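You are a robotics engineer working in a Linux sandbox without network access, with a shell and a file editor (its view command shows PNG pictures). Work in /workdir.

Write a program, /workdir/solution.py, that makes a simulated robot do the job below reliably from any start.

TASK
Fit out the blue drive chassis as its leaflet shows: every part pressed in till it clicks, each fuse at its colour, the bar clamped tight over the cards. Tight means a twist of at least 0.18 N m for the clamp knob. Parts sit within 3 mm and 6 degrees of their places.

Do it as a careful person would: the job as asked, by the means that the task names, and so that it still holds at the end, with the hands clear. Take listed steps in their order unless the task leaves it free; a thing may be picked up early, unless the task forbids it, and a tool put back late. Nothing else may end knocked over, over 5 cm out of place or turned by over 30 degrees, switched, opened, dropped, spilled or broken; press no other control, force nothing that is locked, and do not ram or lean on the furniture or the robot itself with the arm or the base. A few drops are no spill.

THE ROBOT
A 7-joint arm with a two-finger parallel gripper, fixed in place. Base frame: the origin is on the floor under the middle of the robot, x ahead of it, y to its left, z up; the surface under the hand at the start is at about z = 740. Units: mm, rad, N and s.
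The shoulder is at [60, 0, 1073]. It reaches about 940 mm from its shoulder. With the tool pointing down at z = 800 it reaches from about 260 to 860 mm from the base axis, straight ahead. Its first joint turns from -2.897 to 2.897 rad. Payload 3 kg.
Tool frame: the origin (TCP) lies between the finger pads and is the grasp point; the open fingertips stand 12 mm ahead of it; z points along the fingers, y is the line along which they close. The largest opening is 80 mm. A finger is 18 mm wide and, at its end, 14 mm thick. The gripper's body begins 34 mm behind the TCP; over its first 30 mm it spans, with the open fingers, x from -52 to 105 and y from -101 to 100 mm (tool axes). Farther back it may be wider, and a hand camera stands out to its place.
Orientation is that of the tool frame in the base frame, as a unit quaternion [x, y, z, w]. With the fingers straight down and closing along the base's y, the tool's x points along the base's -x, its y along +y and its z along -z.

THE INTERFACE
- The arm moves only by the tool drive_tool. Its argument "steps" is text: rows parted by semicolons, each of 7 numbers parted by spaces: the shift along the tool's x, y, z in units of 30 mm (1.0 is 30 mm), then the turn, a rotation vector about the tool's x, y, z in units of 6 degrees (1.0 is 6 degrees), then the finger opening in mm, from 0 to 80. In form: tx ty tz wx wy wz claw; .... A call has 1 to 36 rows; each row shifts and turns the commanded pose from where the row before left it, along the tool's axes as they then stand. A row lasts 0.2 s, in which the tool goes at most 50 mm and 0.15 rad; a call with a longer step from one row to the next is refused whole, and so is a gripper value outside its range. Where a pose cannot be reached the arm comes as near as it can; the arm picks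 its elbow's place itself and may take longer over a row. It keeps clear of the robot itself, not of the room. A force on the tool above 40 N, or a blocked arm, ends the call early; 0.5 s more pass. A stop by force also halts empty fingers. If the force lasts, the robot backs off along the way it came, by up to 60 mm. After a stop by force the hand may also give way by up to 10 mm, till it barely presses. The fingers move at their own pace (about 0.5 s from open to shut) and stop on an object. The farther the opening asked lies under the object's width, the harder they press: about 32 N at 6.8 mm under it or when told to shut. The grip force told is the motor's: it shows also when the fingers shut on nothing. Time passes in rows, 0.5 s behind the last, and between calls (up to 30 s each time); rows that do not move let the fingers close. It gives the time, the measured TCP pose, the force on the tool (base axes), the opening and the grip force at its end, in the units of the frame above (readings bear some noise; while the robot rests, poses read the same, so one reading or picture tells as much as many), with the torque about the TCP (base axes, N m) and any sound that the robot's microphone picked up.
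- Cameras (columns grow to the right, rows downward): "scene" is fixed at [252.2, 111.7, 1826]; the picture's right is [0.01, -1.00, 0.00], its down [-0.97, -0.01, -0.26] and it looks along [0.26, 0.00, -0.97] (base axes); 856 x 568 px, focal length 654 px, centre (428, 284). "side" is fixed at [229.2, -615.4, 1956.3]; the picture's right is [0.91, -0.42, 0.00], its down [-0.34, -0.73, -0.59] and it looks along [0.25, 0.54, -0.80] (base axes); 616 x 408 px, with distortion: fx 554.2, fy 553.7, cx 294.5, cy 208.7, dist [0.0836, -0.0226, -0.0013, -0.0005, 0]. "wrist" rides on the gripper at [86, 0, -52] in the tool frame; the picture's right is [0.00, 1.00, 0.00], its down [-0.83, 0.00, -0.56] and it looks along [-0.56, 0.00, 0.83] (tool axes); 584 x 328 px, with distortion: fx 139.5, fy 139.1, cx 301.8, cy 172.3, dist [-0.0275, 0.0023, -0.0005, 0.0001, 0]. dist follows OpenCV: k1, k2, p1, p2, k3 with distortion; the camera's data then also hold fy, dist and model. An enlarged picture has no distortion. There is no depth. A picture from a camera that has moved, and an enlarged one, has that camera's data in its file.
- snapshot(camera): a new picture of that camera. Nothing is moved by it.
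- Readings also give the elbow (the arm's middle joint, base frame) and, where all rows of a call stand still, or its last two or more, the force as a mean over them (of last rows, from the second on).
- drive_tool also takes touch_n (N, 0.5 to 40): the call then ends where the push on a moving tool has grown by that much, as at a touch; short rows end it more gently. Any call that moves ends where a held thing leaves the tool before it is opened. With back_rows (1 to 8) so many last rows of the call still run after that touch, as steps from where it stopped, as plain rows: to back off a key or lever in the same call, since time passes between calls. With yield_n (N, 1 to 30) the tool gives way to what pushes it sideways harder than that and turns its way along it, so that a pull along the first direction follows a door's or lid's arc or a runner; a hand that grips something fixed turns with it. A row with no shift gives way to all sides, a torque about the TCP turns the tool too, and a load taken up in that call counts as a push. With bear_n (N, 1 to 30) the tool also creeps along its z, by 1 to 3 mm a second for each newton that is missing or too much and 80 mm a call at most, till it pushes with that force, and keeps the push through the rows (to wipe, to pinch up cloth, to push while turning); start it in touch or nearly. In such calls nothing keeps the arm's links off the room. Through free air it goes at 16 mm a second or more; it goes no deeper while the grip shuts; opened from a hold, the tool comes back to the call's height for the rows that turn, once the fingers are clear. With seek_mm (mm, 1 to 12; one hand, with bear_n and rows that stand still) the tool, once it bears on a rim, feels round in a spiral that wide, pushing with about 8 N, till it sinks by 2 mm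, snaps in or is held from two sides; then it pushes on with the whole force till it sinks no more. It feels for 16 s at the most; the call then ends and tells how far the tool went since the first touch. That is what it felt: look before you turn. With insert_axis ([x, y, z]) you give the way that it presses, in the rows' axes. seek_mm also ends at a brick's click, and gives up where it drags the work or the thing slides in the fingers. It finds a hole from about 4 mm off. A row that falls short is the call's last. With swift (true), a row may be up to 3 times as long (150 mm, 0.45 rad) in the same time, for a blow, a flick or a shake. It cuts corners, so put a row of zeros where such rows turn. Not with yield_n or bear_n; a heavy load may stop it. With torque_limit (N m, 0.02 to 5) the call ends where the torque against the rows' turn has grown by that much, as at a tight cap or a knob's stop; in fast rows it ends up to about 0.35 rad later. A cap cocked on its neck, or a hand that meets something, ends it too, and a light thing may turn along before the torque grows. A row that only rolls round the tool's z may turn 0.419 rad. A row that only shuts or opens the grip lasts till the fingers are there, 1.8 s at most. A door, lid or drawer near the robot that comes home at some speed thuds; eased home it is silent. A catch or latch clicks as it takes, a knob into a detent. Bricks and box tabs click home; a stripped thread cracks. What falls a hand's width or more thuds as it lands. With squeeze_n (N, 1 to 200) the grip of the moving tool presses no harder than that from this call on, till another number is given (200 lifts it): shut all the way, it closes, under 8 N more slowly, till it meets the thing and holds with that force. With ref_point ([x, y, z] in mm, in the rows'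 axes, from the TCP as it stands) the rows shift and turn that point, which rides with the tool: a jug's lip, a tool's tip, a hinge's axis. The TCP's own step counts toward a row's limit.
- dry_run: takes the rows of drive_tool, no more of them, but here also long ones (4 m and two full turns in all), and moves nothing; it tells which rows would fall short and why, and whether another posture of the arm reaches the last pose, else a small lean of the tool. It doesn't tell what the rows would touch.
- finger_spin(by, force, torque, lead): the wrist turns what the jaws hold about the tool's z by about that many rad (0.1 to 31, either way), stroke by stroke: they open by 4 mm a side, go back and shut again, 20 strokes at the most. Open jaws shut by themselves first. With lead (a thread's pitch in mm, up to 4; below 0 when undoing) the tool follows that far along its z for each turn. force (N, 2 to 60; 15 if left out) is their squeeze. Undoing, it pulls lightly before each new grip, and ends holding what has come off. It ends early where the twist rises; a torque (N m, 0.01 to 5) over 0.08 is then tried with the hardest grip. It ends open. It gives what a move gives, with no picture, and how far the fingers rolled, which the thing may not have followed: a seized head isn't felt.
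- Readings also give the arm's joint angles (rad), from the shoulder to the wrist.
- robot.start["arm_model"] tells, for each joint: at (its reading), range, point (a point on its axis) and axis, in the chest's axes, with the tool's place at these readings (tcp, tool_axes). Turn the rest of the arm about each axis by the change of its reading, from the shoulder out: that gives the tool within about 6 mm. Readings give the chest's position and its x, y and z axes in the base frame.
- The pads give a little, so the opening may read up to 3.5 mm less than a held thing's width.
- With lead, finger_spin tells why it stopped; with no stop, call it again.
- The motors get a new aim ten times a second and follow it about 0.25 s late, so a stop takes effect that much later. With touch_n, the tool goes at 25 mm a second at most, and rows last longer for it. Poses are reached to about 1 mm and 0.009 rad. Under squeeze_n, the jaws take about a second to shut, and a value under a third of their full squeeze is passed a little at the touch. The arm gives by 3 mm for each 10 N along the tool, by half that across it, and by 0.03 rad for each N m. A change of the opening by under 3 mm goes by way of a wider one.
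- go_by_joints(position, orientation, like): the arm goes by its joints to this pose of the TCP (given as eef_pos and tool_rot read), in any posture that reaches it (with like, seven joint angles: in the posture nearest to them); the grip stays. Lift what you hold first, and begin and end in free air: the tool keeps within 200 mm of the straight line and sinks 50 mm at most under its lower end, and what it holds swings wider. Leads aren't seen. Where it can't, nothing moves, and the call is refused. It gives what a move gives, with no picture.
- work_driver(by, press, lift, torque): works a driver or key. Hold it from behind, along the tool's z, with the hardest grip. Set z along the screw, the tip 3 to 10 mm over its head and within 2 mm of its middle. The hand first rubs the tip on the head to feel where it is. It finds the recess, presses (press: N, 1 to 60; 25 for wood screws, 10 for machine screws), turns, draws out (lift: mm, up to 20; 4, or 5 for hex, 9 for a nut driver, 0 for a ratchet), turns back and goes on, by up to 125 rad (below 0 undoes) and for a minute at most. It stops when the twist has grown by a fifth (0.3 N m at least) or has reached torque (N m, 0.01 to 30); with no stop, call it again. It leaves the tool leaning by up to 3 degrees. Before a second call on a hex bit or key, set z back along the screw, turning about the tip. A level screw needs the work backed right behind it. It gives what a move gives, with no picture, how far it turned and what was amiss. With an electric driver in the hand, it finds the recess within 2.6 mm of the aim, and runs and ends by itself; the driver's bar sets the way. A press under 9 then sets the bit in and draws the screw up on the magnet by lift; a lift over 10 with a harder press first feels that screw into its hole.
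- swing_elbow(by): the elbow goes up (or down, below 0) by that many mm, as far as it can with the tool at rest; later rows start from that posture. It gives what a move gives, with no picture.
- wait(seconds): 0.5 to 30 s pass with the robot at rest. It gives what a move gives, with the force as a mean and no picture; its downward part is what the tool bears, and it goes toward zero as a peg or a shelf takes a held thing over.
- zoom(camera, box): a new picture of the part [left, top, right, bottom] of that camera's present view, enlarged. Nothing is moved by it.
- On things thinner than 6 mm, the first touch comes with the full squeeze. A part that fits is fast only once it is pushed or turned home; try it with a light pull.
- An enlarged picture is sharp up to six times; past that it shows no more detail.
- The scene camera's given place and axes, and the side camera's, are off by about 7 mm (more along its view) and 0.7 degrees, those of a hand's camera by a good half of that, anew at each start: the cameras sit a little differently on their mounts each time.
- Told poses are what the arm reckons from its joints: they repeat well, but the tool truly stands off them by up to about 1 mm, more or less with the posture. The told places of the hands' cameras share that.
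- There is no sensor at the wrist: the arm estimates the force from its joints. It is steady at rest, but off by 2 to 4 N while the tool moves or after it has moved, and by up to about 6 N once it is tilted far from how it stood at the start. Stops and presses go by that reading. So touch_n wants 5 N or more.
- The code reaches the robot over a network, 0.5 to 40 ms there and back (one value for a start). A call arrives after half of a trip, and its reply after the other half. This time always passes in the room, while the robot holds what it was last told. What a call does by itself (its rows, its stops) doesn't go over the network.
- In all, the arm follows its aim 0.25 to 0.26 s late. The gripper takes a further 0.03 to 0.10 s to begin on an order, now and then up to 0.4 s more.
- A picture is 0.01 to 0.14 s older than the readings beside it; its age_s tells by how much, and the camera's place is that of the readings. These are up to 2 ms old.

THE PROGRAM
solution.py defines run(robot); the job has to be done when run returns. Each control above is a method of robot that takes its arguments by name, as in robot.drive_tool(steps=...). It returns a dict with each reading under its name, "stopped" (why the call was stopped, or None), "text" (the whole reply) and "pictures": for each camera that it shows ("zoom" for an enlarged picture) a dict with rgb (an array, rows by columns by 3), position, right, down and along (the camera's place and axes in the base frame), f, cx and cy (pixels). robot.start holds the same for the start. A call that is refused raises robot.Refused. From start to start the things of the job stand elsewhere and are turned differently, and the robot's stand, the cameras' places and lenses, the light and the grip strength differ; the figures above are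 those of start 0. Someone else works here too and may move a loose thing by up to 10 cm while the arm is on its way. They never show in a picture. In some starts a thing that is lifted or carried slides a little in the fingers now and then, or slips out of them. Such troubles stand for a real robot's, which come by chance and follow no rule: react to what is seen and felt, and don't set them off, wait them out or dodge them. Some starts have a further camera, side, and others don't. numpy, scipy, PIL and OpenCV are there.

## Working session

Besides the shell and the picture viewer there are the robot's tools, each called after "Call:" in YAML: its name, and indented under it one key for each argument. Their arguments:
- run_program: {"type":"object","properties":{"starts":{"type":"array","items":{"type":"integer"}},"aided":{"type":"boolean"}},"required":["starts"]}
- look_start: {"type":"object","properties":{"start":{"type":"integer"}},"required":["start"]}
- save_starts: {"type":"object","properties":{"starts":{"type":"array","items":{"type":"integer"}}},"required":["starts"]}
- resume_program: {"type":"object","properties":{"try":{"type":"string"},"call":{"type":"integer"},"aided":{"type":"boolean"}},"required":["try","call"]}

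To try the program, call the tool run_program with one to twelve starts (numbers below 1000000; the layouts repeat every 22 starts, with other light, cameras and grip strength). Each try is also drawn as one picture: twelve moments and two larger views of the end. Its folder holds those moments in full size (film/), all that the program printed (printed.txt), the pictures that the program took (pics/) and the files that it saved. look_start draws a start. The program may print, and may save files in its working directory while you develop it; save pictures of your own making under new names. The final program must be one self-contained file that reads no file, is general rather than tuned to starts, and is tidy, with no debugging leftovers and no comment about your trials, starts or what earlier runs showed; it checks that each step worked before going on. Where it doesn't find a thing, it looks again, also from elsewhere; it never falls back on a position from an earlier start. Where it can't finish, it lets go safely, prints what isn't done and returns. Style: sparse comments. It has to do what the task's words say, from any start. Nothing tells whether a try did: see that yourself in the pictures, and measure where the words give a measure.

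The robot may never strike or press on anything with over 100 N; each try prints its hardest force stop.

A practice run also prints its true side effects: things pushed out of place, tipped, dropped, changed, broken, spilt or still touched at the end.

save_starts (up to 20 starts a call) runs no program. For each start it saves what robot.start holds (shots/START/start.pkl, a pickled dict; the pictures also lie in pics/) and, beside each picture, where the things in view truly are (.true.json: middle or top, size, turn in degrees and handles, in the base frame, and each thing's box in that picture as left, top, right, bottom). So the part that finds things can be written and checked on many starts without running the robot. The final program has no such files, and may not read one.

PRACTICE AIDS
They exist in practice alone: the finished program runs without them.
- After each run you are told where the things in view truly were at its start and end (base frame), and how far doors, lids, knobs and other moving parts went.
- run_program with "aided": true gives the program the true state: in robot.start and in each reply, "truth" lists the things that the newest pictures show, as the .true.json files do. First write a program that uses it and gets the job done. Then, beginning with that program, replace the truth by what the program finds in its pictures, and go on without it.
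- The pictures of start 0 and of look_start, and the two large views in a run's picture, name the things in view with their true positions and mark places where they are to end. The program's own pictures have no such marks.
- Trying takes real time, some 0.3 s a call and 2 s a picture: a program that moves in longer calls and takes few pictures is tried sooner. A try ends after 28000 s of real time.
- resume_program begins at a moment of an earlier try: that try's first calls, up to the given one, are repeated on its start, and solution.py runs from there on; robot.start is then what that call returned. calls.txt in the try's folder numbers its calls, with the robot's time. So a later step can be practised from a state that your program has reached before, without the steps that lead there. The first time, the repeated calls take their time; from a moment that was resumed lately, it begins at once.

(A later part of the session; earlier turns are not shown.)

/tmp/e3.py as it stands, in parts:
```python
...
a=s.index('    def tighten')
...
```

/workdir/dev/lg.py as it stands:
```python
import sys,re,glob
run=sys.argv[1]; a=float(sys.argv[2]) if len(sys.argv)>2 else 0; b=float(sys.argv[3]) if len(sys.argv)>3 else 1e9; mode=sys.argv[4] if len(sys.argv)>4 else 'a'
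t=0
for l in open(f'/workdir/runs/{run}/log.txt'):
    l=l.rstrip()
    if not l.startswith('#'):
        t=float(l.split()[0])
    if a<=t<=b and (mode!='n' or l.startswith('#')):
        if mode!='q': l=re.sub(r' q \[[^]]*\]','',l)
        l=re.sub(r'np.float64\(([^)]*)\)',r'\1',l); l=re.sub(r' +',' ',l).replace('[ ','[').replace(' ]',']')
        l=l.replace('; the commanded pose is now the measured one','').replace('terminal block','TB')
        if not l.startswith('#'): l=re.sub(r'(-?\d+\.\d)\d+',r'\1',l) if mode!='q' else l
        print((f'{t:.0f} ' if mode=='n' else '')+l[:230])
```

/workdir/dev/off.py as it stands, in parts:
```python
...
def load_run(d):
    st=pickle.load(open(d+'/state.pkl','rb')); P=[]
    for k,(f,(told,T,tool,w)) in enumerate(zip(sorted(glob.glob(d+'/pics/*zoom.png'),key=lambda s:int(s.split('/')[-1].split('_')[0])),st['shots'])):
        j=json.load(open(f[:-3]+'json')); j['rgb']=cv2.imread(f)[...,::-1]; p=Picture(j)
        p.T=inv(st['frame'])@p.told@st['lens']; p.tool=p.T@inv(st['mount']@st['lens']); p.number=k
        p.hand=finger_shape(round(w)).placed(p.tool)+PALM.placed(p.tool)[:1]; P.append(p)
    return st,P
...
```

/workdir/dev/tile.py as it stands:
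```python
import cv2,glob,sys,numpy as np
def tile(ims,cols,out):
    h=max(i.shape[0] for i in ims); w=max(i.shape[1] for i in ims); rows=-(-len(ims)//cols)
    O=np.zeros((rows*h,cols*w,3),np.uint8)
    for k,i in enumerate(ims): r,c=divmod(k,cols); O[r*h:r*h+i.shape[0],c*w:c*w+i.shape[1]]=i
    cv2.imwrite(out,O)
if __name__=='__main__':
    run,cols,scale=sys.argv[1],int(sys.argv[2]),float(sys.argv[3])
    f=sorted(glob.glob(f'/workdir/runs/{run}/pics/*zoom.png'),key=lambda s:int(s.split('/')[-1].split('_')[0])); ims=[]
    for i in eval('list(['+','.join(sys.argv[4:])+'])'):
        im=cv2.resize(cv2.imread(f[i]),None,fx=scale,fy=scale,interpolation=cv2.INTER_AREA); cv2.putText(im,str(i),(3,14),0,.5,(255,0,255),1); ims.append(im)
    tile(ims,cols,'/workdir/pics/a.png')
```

```bash
cd /workdir; ls runs/019_start27 | head; grep -n -E "^ *[0-9]+ .*(82[1-6]\.)" runs/019_start27/calls.txt | cut -c1-300 | head; head -c 1500 runs/019_start27/calls.txt; python3 dev/lg.py 019_start27 1060 1105 a | cut -c1-200
```

```text
calls.txt
film
film.png
log.txt
pics
printed.txt
solution.py
state.pkl
544:544 821.2 s drive_tool
545:545 821.2 s zoom
546:546 822.1 s drive_tool
547:547 822.8 s drive_tool
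548:548 823.5 s drive_tool
549:549 824.2 s drive_tool
550:550 824.9 s drive_tool
551:551 825.6 s drive_tool
552:552 826.5 s drive_tool
1103:1103 1824.9 s drive_tool
1 5.2 s drive_tool
2 5.2 s zoom
3 9.2 s drive_tool
4 9.2 s zoom
5 10.3 s swing_elbow
6 14.4 s drive_tool
7 14.4 s zoom
8 16.6 s drive_tool
9 16.6 s zoom
10 18.9 s drive_tool
11 18.9 s zoom
12 22.8 s drive_tool
13 22.9 s zoom
14 24.7 s drive_tool
15 24.7 s zoom
16 28.2 s drive_tool
17 28.2 s zoom
18 30.5 s drive_tool
19 30.5 s zoom
20 32.7 s drive_tool
21 32.7 s zoom
22 34.8 s drive_tool
23 34.8 s zoom
24 36.8 s drive_tool
25 36.8 s zoom
26 38.1 s drive_tool
27 38.1 s zoom
28 39.7 s drive_tool
29 39.7 s zoom
30 41.2 s drive_tool
31 41.2 s zoom
32 43.6 s drive_tool
33 43.6 s zoom
34 45.6 s drive_tool
35 45.6 s zoom
36 47.6 s drive_tool
37 47.6 s zoom
38 55.7 s drive_tool
39 55.7 s zoom
40 70.6 s drive_tool
41 70.6 s zoom
42 71.4 s swing_elbow
43 73.2 s drive_tool
44 73.2 s zoom
45 74.0 s swing_elbow
46 76.0 s drive_tool
47 76.0 s zoom
48 79.9 s swing_elbow
49 81.4 s drive_tool
50 81.4 s zoom
51 82.3 s swing_elbow
52 84.0 s drive_tool
53 84.0 s zoom
54 86.6 s drive_tool
55 86.6 s zoom
56 91.4 s drive_tool
57 91.4 s zoom
58 93.1 s drive_tool
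59 93.2 s zoom
60 94.3 s swing_elbow
61 97.8 s drive_tool
62 97.8 s zoom
63 102.4 s drive_tool
64 102.4 s zoom
65 104.2 s drive_tool
66 104.2 s zoom
67 105.1 s swing_elbow
68 107.8 s drive_tool
69 107.8 s zoom
70 113.2 s drive_tool
71 113.2 s zoom
72 115.0 s drive_tool
73 115.0 s zoom
74 118.6 s drive_tool
75 118.6 s zoom
76 122.9 s drive_tool
77 122.9 s zoom
78 123.8 s swing_elbow
79 125.5 s drive_tool
80 125.5 s zoom
81 128.3 s swing_elbow
1060.7 [-242.8 -179.2 57.0] tilt [0.0 -0.3] yaw 30.7 err [-0.3 -0.4 0.0] F [0.2, 2.2, 0.1] Tz 0.0 w 24.8 0.0 stops so far: 2, the hardest at 44 N
# sight 173 TB [-1.12 -1.93 -0.09 0.15 0.01 0.02] 134 0.92
1061.5 [-242.3 -180.2 42.9] tilt [-0.1 -0.2] yaw 30.7 err [0.1 0.7 0.0] F [1.2, 2.9, 0.1] Tz 0.1 w 24.8 0.0 stops so far: 2, the hardest at 44 N
1062.4 [-242.8 -181.0 32.9] tilt [-0.1 -0.2] yaw 30.6 err [-0.5 0.0 -0.0] F [-0.6, 1.7, 1.0] Tz 0.0 w 24.8 0.0 stops so far: 2, the hardest at 44 N
1063.5 [-242.8 -181.0 33.0] tilt [-0.0 -0.3] yaw 30.6 err [-0.5 0.0 0.0] F [-0.6, 1.6, 1.2] Tz 0.0 w 11.9 37.2 stops so far: 2, the hardest at 44 N
1065.0 [-242.6 -181.2 53.9] tilt [-0.1 -0.2] yaw 30.6 err [-0.2 -0.1 -0.2] F [0.9, 2.0, -0.2] Tz -0.0 w 11.9 37.5 stops so far: 2, the hardest at 44 N
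# in hand 174 TB [-0.04 -0.16 -0.05 0.17 0.6 -0.13] merit 0.85 moved 0.47
# deliver -2.7 True [-56.5 -75. 42.] 0.0 0.31
1068.0 [-56.4 -74.8 69.3] tilt [0.0 0.0] yaw -0.1 err [0.5 0.0 0.6] F [0.4, 1.2, 3.2] Tz 0.1 w 11.9 37.2 stops so far: 2, the hardest at 44 N
# in hand 175 TB [0.05 0.1 -0.21 0.09 -0.13 -0.05] merit 0.89 moved 0.28
# chassis [-0.33 -1.42 0.02 0.01 -0.11 -0.08] 0.79
1068.8 [-56.3 -75.9 68.7] tilt [0.1 -0.3] yaw -0.1 err [1.1 0.3 10.3] F [-4.9, -0.6, 22.9] Tz 0.0 w 11.9 36.8 stops so far: 2, the hardest at 44 N
1069.5 [-55.6 -75.4 67.5] tilt [0.1 -0.5] yaw -0.1 err [2.1 0.9 12.1] F [-3.3, -1.3, 25.9] Tz 0.1 w 11.9 36.7 stops so far: 2, the hardest at 44 N
1070.2 [-55.4 -76.0 66.5] tilt [0.3 -0.6] yaw -0.1 err [2.9 0.6 14.0] F [-1.7, -0.1, 28.7] Tz 0.1 w 11.9 37.2 stops so far: 2, the hardest at 44 N
1071.0 [-55.1 -76.2 66.3] tilt [0.4 -0.7] yaw 0.0 err [4.0 0.5 16.7] F [-2.2, -0.2, 34.1] Tz 0.1 w 11.9 36.9 stops so far: 2, the hardest at 44 N
1071.7 [-54.9 -75.9 66.2] tilt [0.2 -0.7] yaw -0.6 err [5.0 0.8 19.4] F [-0.3, -1.6, 37.7] Tz 0.0 w 11.9 37.1 stops so far: 2, the hardest at 44 N
1072.4 [-54.9 -75.7 66.9] tilt [0.1 -0.5] yaw -0.7 err [5.8 1.1 22.9] F [-1.0, 0.5, 5.6] Tz 0.0 w 11.9 37.3 stops so far: 3, the hardest at 44 N stopped in row 1: the force on the tool passed its limi
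1073.1 [-54.1 -75.9 66.5] tilt [0.3 -0.6] yaw -0.6 err [0.8 -0.2 3.8] F [-1.9, 0.0, 13.2] Tz 0.0 w 11.9 37.8 stops so far: 3, the hardest at 44 N
# pushed to 10.8 False
1089.8 [-53.7 -78.6 67.1] tilt [0.2 -1.2] yaw -1.8 err [1.1 -2.9 4.4] F [3.5, 3.7, 7.3] Tz 0.0 w 11.9 36.3 the tool went since the first touch: [0.2, -2.9, 0.4] stops so far: 3, the hardest at 44 N
# sought to 19.94 False
1090.9 [-55.9 -79.9 78.2] tilt [0.3 -0.6] yaw -0.7 err [-2.2 -1.2 -3.1] F [0.9, 2.0, 0.0] Tz -0.0 w 11.9 37.1 stops so far: 3, the hardest at 44 N
# deliver -2.7 True [-56.5 -75. 42.] 0.0 0.3
1092.8 [-58.3 -76.3 67.2] tilt [-0.0 0.2] yaw 0.7 err [-1.4 -1.3 -1.2] F [-0.5, 1.5, 4.6] Tz 0.0 w 11.9 36.8 stops so far: 3, the hardest at 44 N
# in hand 176 TB [-1.1 0.08 -1.39 -0.03 -0.56 -0.] merit 0.71 moved 2.1
# chassis [-0.35 -1.4 0.31 0.03 -0.1 -0.09] 0.79
1093.8 [-58.2 -76.5 66.8] tilt [0.3 0.0] yaw 0.8 err [0.3 -0.1 9.5] F [-4.7, 0.8, 22.9] Tz 0.0 w 11.9 36.9 stops so far: 3, the hardest at 44 N
1094.5 [-57.6 -76.1 66.6] tilt [0.4 0.2] yaw 0.0 err [1. 0.1 12.3] F [-5.0, -1.0, 29.3] Tz 0.0 w 11.9 36.9 stops so far: 3, the hardest at 44 N
1095.2 [-57.1 -75.8 66.5] tilt [0.3 0.0] yaw -0.1 err [1.8 0.5 15.2] F [-6.5, -1.1, 34.3] Tz 0.0 w 11.9 36.8 stops so far: 3, the hardest at 44 N
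1096.1 [-57.2 -75.7 66.9] tilt [0.4 -0.0] yaw -0.1 err [2.2 0.8 18.5] F [-1.0, 0.6, 5.2] Tz 0.0 w 11.9 36.9 stops so far: 4, the hardest at 44 N stopped in row 1: the force on the tool passed its limi
1096.8 [-56.1 -75.4 66.5] tilt [0.4 -0.3] yaw -0.1 err [1.1 0.3 3.8] F [-3.5, -0.6, 13.3] Tz 0.0 w 11.9 36.9 stops so far: 4, the hardest at 44 N
# pushed to 10.8 False
```

```bash
cd /workdir; cat dev/off.py; ls runs/019_start27/pics | sed -n '280,292p'
```

```text
import sol, json, glob, pickle, cv2, numpy as np, time
from sol import *
from tile import tile
def run_dir(start, prefix=''):
    return sorted(glob.glob(f'/workdir/runs/{prefix}*_start{start}'))[-1]
def load_run(d):
    st=pickle.load(open(d+'/state.pkl','rb')); P=[]
    for k,(f,(told,T,tool,w)) in enumerate(zip(sorted(glob.glob(d+'/pics/*zoom.png'),key=lambda s:int(s.split('/')[-1].split('_')[0])),st['shots'])):
        j=json.load(open(f[:-3]+'json')); j['rgb']=cv2.imread(f)[...,::-1]; p=Picture(j)
        p.T=inv(st['frame'])@p.told@st['lens']; p.tool=p.T@inv(st['mount']@st['lens']); p.number=k
        p.hand=finger_shape(round(w)).placed(p.tool)+PALM.placed(p.tool)[:1]; P.append(p)
    return st,P
def draw(p,items,k=1.5,others=(),crop=None):
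    im=cv2.resize(p.rgb[...,::-1],None,fx=k,fy=k,interpolation=cv2.INTER_CUBIC); im=(255*(im/255.)**.8).astype(np.uint8)
    for shape,T in items:
        _,u,_=visible_edges(shape,T,p,others)
        for q in u: cv2.circle(im,tuple(np.round((q+.5)*k-.5).astype(int)),1,(255,0,255),-1)
    if crop is not None:
        c=(p.project(crop[0])*k).astype(int); r=crop[1]; im=cv2.copyMakeBorder(im,r,r,r,r,0)
        c=np.clip(c,0,np.array(im.shape[1::-1])-2*r); im=im[c[1]:c[1]+2*r,c[0]:c[0]+2*r].copy()
    return im
def tw(T): return untwist(T)*(1,1,1,57.3,57.3,57.3)

def truth_of(st):
    out=[]
    for t in st['truth']:
        out.append((t['name'],apply(inv(st['frame']),t['centre']),t['yaw']-heading(st['frame'][:3,0]),t['tilt']))
    return out
def crop(p,point,r=110,k=1.):
    im=cv2.resize(p.rgb[...,::-1],None,fx=k,fy=k,interpolation=cv2.INTER_CUBIC); im=(255*(im/255.)**.8).astype(np.uint8)
    c=(p.project(point)*k).astype(int); im=cv2.copyMakeBorder(im,r,r,r,r,0); c=np.clip(c,0,np.array(im.shape[1::-1])-2*r)
    return im[c[1]:c[1]+2*r,c[0]:c[0]+2*r].copy()
496_zoom.png
498_zoom.json
498_zoom.png
503_zoom.json
503_zoom.png
505_zoom.json
505_zoom.png
512_zoom.json
512_zoom.png
515_zoom.json
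515_zoom.png
517_zoom.json
517_zoom.png
```

```bash
cd /workdir/dev; cat tile.py; cat > v_a.py <<'E'
from off import *
import sys
st,P=load_run('/workdir/runs/'+sys.argv[1])
ims=[cv2.resize(P[int(n)].rgb[...,::-1],None,fx=1.3,fy=1.3,interpolation=cv2.INTER_CUBIC) for n in sys.argv[2].split(',')]
ims=[(255*(im/255.)**.75).astype(np.uint8) for im in ims]
cv2.imwrite('/workdir/pics/a.png',tile(ims,2))
E
python3 v_a.py 019_start27 143,144,175,176
```

```text
import cv2,glob,sys,numpy as np
def tile(ims,cols,out):
    h=max(i.shape[0] for i in ims); w=max(i.shape[1] for i in ims); rows=-(-len(ims)//cols)
    O=np.zeros((rows*h,cols*w,3),np.uint8)
    for k,i in enumerate(ims): r,c=divmod(k,cols); O[r*h:r*h+i.shape[0],c*w:c*w+i.shape[1]]=i
    cv2.imwrite(out,O)
if __name__=='__main__':
    run,cols,scale=sys.argv[1],int(sys.argv[2]),float(sys.argv[3])
    f=sorted(glob.glob(f'/workdir/runs/{run}/pics/*zoom.png'),key=lambda s:int(s.split('/')[-1].split('_')[0])); ims=[]
    for i in eval('list(['+','.join(sys.argv[4:])+'])'):
        im=cv2.resize(cv2.imread(f[i]),None,fx=scale,fy=scale,interpolation=cv2.INTER_AREA); cv2.putText(im,str(i),(3,14),0,.5,(255,0,255),1); ims.append(im)
    tile(ims,cols,'/workdir/pics/a.png')Traceback (most recent call last):
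  File "/workdir/dev/v_a.py", line 6, in <module>
    cv2.imwrite('/workdir/pics/a.png',tile(ims,2))
                                      ~~~~^^^^^^^
TypeError: tile() missing 1 required positional argument: 'out'
```

View /workdir/pics/a.png

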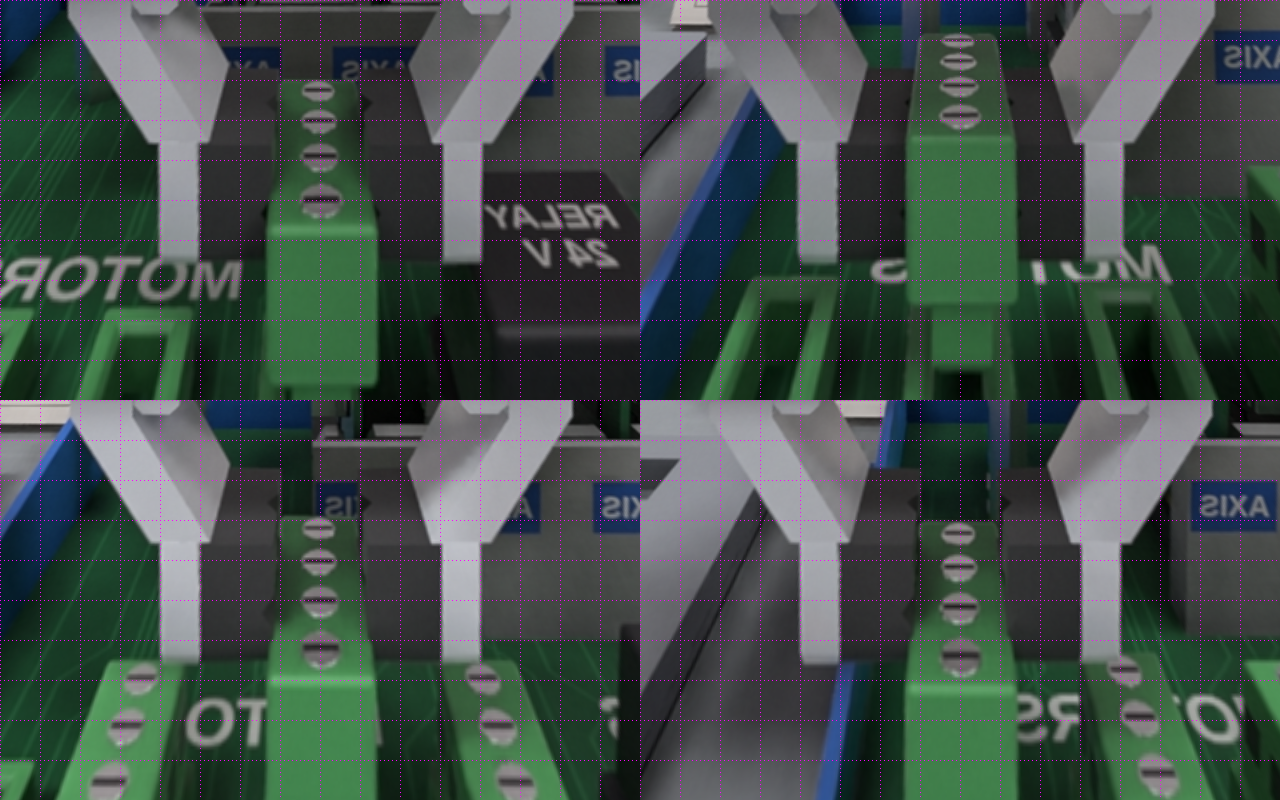

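```bash
cd /workdir/dev; sed -i "s#cv2.imwrite('/workdir/pics/a.png',tile(ims,2))#tile(ims,2,'/workdir/pics/a.png')#" v_a.py; python3 v_a.py 019_start27 143,144,175,176
```

```text
(no output)
```

View /workdir/pics/a.png

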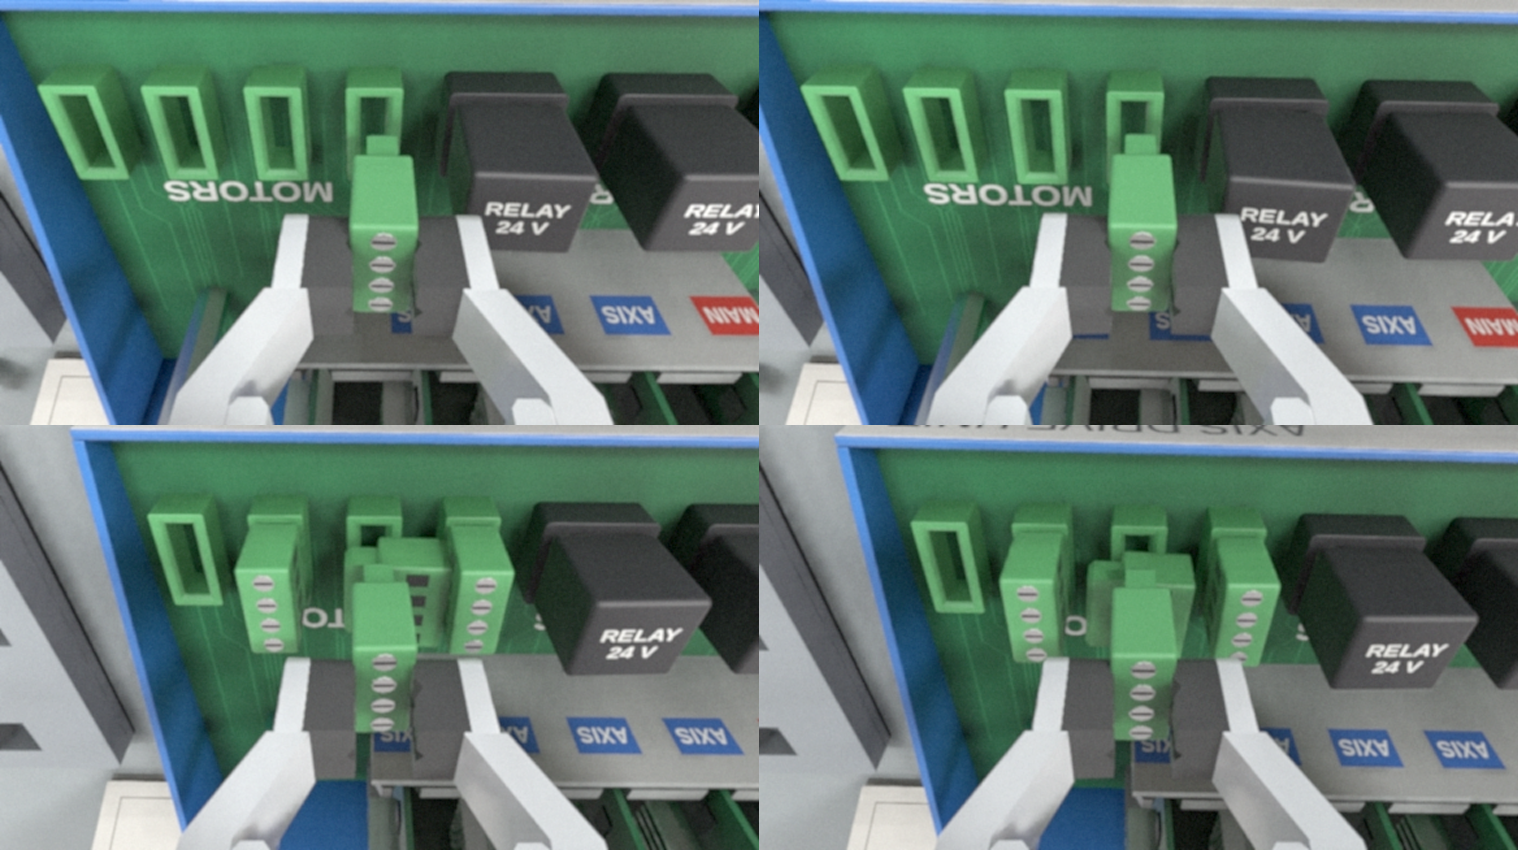

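```bash
cd /workdir; python3 dev/lg.py 019_start27 850 1420 n | cut -c1-190 | grep -v "chassis \["
```

```text
851 # DONE TB 135.85
851 # plan TB [-240.1 -99.42 17.94] cost 0.49 home True tilt 5.0 opening 25.67 [0.17 0. -7.41]
866 # sight 145 TB [-0.18 -0.07 -0.04 0.13 0.09 0.02] 134 0.7
871 # in hand 146 TB [0.15 0.1 1.33 0.01 -0.03 -0.01] merit 0.76 moved 1.35
871 # deliver 0.01 True [-56.5 -102. 42.] 0.0 5.19
879 # in hand 147 TB [-0.06 0.24 -0.04 -0.03 -0.95 0.06] merit 0.82 moved 0.57
882 # pushed to 7.29 False
885 # seen 148 TB [-0.04 -0.18 0.2 -0. -0.1 -0.25] 0.39
891 # confirm TB [-57.43 -103.18 40.28] 0.26
891 # examine [-57.43 -103.18 40.28] [('TB', 0.52, 0.09)] [149, 150, 151]
900 # examine [-55.04 -102.91 37.18] [('TB', 0.32, 0.05)] [149, 152, 153, 151, 150]
912 # spots green [[-48, -103, 45], [-66, -103, 43], [-3, -112, 22], [-18, -85, 22], [-207, -223, 46], [-18, -103, 23]]
912 # examine [-48.43 -103.18 44.86] [('green fuse', 0.15, 0.27), ('TB', 0.19, 0.13)] [149, 152, 153]
912 # examine [-66.43 -103.18 42.79] [('green fuse', 0.14, 0.3), ('TB', 0.18, 0.06)] [149, 152, 153]
912 # examine [-3.43 -112.18 22.02] [('green fuse', 0.28, 0.01), ('TB', 0.13, 0.08)] [152, 151, 153]
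926 # examine [-19.59 -126.33 31.45] [('green fuse', -0.02, 0.05), ('TB', 0.18, 0.08)] [158, 152, 153, 150, 151]
926 # examine [-18.43 -85.18 21.67] [('green fuse', 0.12, 0.03), ('TB', 0.18, 0.12)] [152, 158, 151]
941 # examine [-207.43 -223.18 46.14] [('green fuse', -0.35, 0.54), ('TB', -0.4, 0.36)] [159, 160, 161]
941 # examine [-18.43 -103.18 22.72] [('green fuse', 0.15, 0.07), ('TB', 0.18, 0.14)] [152, 158, 151]
941 # plan TB [-237.41 -257.63 18.22] cost 0.51 home True tilt 5.0 opening 25.76 [-0.17 0. -7.41]
958 # sight 162 TB [-1.39 -1.07 -0.03 0.3 -0.02 -0.42] 134 0.89
963 # in hand 163 TB [0.18 -0.04 0.61 0.01 1.18 -0.] merit 0.8 moved 1.05
963 # deliver 0.12 True [-56.5 -102. 42.] 0.0 6.16
968 # in hand 164 TB [-0.13 0.17 0.13 0.02 -1.55 0.03] merit 0.89 moved 0.88
974 # pushed to 26.04 False
989 # sought to 10.59 False
990 # deliver 0.35 True [-56.5 -102. 42.] 0.0 4.6
993 # in hand 165 TB [0. 0.01 -0. 0.01 -0.26 0.01] merit 0.9 moved 0.12
1000 # pushed to 10.63 False
1016 # sought to 5.92 False
1019 # seen 166 TB [0.09 -0.28 0.16 -0.02 0.19 0.08] 0.58
1024 # pressed -4.2 True
1025 # DONE TB 178.54
1025 # plan TB [134.48 -254.65 18.33] cost 12.38 home False tilt 16.07 opening 42.9 [0. 0.52 -7.47]
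1031 # sight 167 TB [-1.38 0.84 0.22 -0.05 -0.26 -0.12] 199 0.87
1036 # in hand 168 TB [0.43 0.08 -0.04 -0.16 1.95 0.07] merit 0.88 moved 1.14
1036 # deliver 9.53 False [-240. -180. 28.] 0.0 16.9
1040 # in hand 169 TB [-0.07 0.05 0.05 -0.12 -0.98 0.07] merit 0.89 moved 0.43
1042 # set down 0.89
1055 # confirm TB [-239.8 -180.09 18.69] -0.02
1055 # examine [-239.8 -180.09 18.69] [('TB', 1.1, 0.7)] [170, 171, 172]
1055 # found TB [-242.23 -178.8 18.15] up [0.01 -0.01 1.] yaw 30.64 merit 1.1
1055 # plan TB [-242.23 -178.8 18.15] cost 0.1 home True tilt 0.71 opening 25.0 [-0. 0. 5.6]
1061 # sight 173 TB [-1.12 -1.93 -0.09 0.15 0.01 0.02] 134 0.92
1065 # in hand 174 TB [-0.04 -0.16 -0.05 0.17 0.6 -0.13] merit 0.85 moved 0.47
1065 # deliver -2.7 True [-56.5 -75. 42.] 0.0 0.31
1068 # in hand 175 TB [0.05 0.1 -0.21 0.09 -0.13 -0.05] merit 0.89 moved 0.28
1073 # pushed to 10.8 False
1090 # sought to 19.94 False
1091 # deliver -2.7 True [-56.5 -75. 42.] 0.0 0.3
1093 # in hand 176 TB [-1.1 0.08 -1.39 -0.03 -0.56 -0.] merit 0.71 moved 2.1
1097 # pushed to 10.8 False
1114 # sought to 20.86 False
1114 # TROUBLE the TB did not go in
1114 # deliver 9.0 False [-240. -180. 28.] 0.0 0.5
1119 # in hand 177 TB [0.02 0.01 0.1 -0.08 0.24 0.02] merit 0.87 moved 0.23
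1121 # set down -0.09
1129 # examine [-239.8 -180.4 17.71] [('TB', 1.09, 0.42)] [178, 179, 180]
1129 # found TB [-241.95 -179.26 17.89] up [0.01 -0.01 1.] yaw 0.57 merit 1.09
1129 # plan TB [-241.95 -179.26 17.89] cost 0.14 home True tilt 0.98 opening 25.0 [-0. 0. 5.6]
1136 # sight 181 TB [0.45 -1.24 -0.06 0.24 0.04 -0.24] 134 0.91
1141 # in hand 182 TB [-0.15 -0.18 -0.46 0.21 0.87 -0.14] merit 0.89 moved 0.83
1141 # deliver 9.0 False [-240. -180. 28.] 0.0 1.12
1142 # in hand 183 TB [-0.06 0. 0.06 0.16 0.36 -0.08] merit 0.89 moved 0.22
1147 # set down 0.51
1157 # confirm TB [-239.88 -179.02 18.25] 1.09
1157 # found TB [-240.12 -177.89 17.94] up [0.01 -0.01 1.] yaw -0.12 merit 1.09
1157 # plan TB [-240.12 -177.89 17.94] cost 0.09 home True tilt 0.87 opening 25.0 [-0. 0. 5.6]
1169 # sight 187 TB [0.99 -0.38 -0.11 -0. -0.11 0.11] 134 0.88
1173 # in hand 188 TB [0.08 0.14 1.33 -0.09 -1.26 0.07] merit 0.72 moved 1.76
1173 # deliver -2.69 True [-56.5 -75. 42.] 0.0 1.26
1180 # in hand 189 TB [0.07 -0.04 -0.13 -0.07 -0.19 -0.01] merit 0.81 moved 0.2
1186 # pushed to 10.9 False
1203 # sought to 18.86 False
1204 # deliver -2.68 True [-56.5 -75. 42.] 0.0 1.45
1206 # in hand 190 TB [0.07 -0.26 -0.21 0.05 -0.46 -0.07] merit 0.79 moved 0.48
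1210 # pushed to 11.0 False
1227 # sought to 18.91 False
1228 # TROUBLE the TB did not go in
1228 # deliver 9.0 False [-240. -180. 28.] 0.0 1.91
1232 # in hand 191 TB [0.01 -0.01 -0.18 -0.04 0.45 0.01] merit 0.77 moved 0.39
1235 # set down 0.12
1244 # examine [-240.05 -179.51 17.84] [('TB', 1.09, 0.43)] [192, 193, 194]
1244 # found TB [-244.14 -178.67 17.94] up [0.01 -0.01 1.] yaw 0.93 merit 1.09
1244 # plan TB [-244.14 -178.67 17.94] cost 0.11 home True tilt 0.65 opening 25.0 [-0. 0. 5.6]
1256 # sight 195 TB [1. -0.27 -0.09 0.02 -0.06 0.1] 134 0.87
1261 # in hand 196 TB [0.13 0.13 1.06 -0.11 -0.79 0.03] merit 0.81 moved 1.32
1261 # deliver -2.7 True [-56.5 -75. 42.] 0.0 0.77
1268 # in hand 197 TB [0.08 -0.04 -0.15 -0.02 -0.08 -0.01] merit 0.82 moved 0.19
1271 # pushed to 7.62 False
1273 # seen 198 TB [0.13 -0.63 0.5 0.05 -0.19 -0.05] 0.81
1276 # pressed -2.52 True
1277 # DONE TB 201.17
1302 # spots green [[135, -118, 30], [138, -85, 34], [-141, -433, 12], [-27, -61, 22], [132, 95, 37], [-18, -76, 24]]
1313 # examine [135. -118. 30.15] [('green fuse', 0.12, 0.15), ('TB', -0.31, 0.04)] [210, 212, 211]
1313 # examine [138. -85. 33.86] [('green fuse', -0.35, 0.06), ('TB', -0.35, 0.05)] [210, 212, 211]
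1325 # examine [-141. -433. 12.26] [('green fuse', 0.29, 0.35), ('TB', 0.22, 0.08)] [213, 214, 215]
1334 # examine [-141.2 -443.53 17.82] [('green fuse', 0.17, 0.2), ('TB', 0.25, 0.13)] [213, 214, 217, 216, 215]
1345 # examine [-27. -61. 21.94] [('green fuse', 0.22, 0.07), ('TB', 0.19, 0.1)] [218, 219, 220]
1357 # examine [-18.42 -70.5 22.5] [('green fuse', 0.29, 0.02), ('TB', 0.96, 0.3)] [218, 219, 221, 222, 220]
1357 # found TB [-17.77 -70.63 18.78] up [-0. 1. 0.02] yaw -178.59 merit 0.96
1357 # plan TB [-17.77 -70.63 18.78] cost 41.35 home False tilt 20.15 opening 36.0 [3.76 10.34 -14.]
1374 # sight 223 TB [-0.86 -0.01 -0.89 0.16 -0.25 0.23] 102 0.81
1379 # in hand 224 TB [0.01 0.42 0.83 0.11 -0.82 -0.] merit 0.51 moved 1.15
1379 # deliver 31.86 False [-240. -189.4 6.5] 90.0 21.08
1389 # in hand 225 TB [0.48 -0.04 0.31 0.22 -1.26 -0.19] merit 0.9 moved 0.74
1392 # set down 0.14
1400 # confirm TB [-239.48 -179.28 5.9] 0.78
1400 # found TB [-240.12 -179.18 5.39] up [0. 1. 0.04] yaw -0.41 merit 0.78
1400 # plan TB [-240.12 -179.18 5.39] cost 21.72 home False tilt 27.89 opening 42.9 [0. 10.53 -5.63]
1407 # sight 229 TB [-0.26 0.03 0.19 1.52 -0.11 0.22] 191 0.95
1412 # in hand 230 TB [0.54 -0.08 0.93 -0.09 0.41 0.06] merit 1.02 moved 1.26
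1412 # deliver 15.15 False [-240.82 -180. 28.2] 5.0 54.79
1418 # in hand 231 TB [0.46 0.04 -0.13 -0.06 -0.28 0.04] merit 1.01 moved 0.48
```

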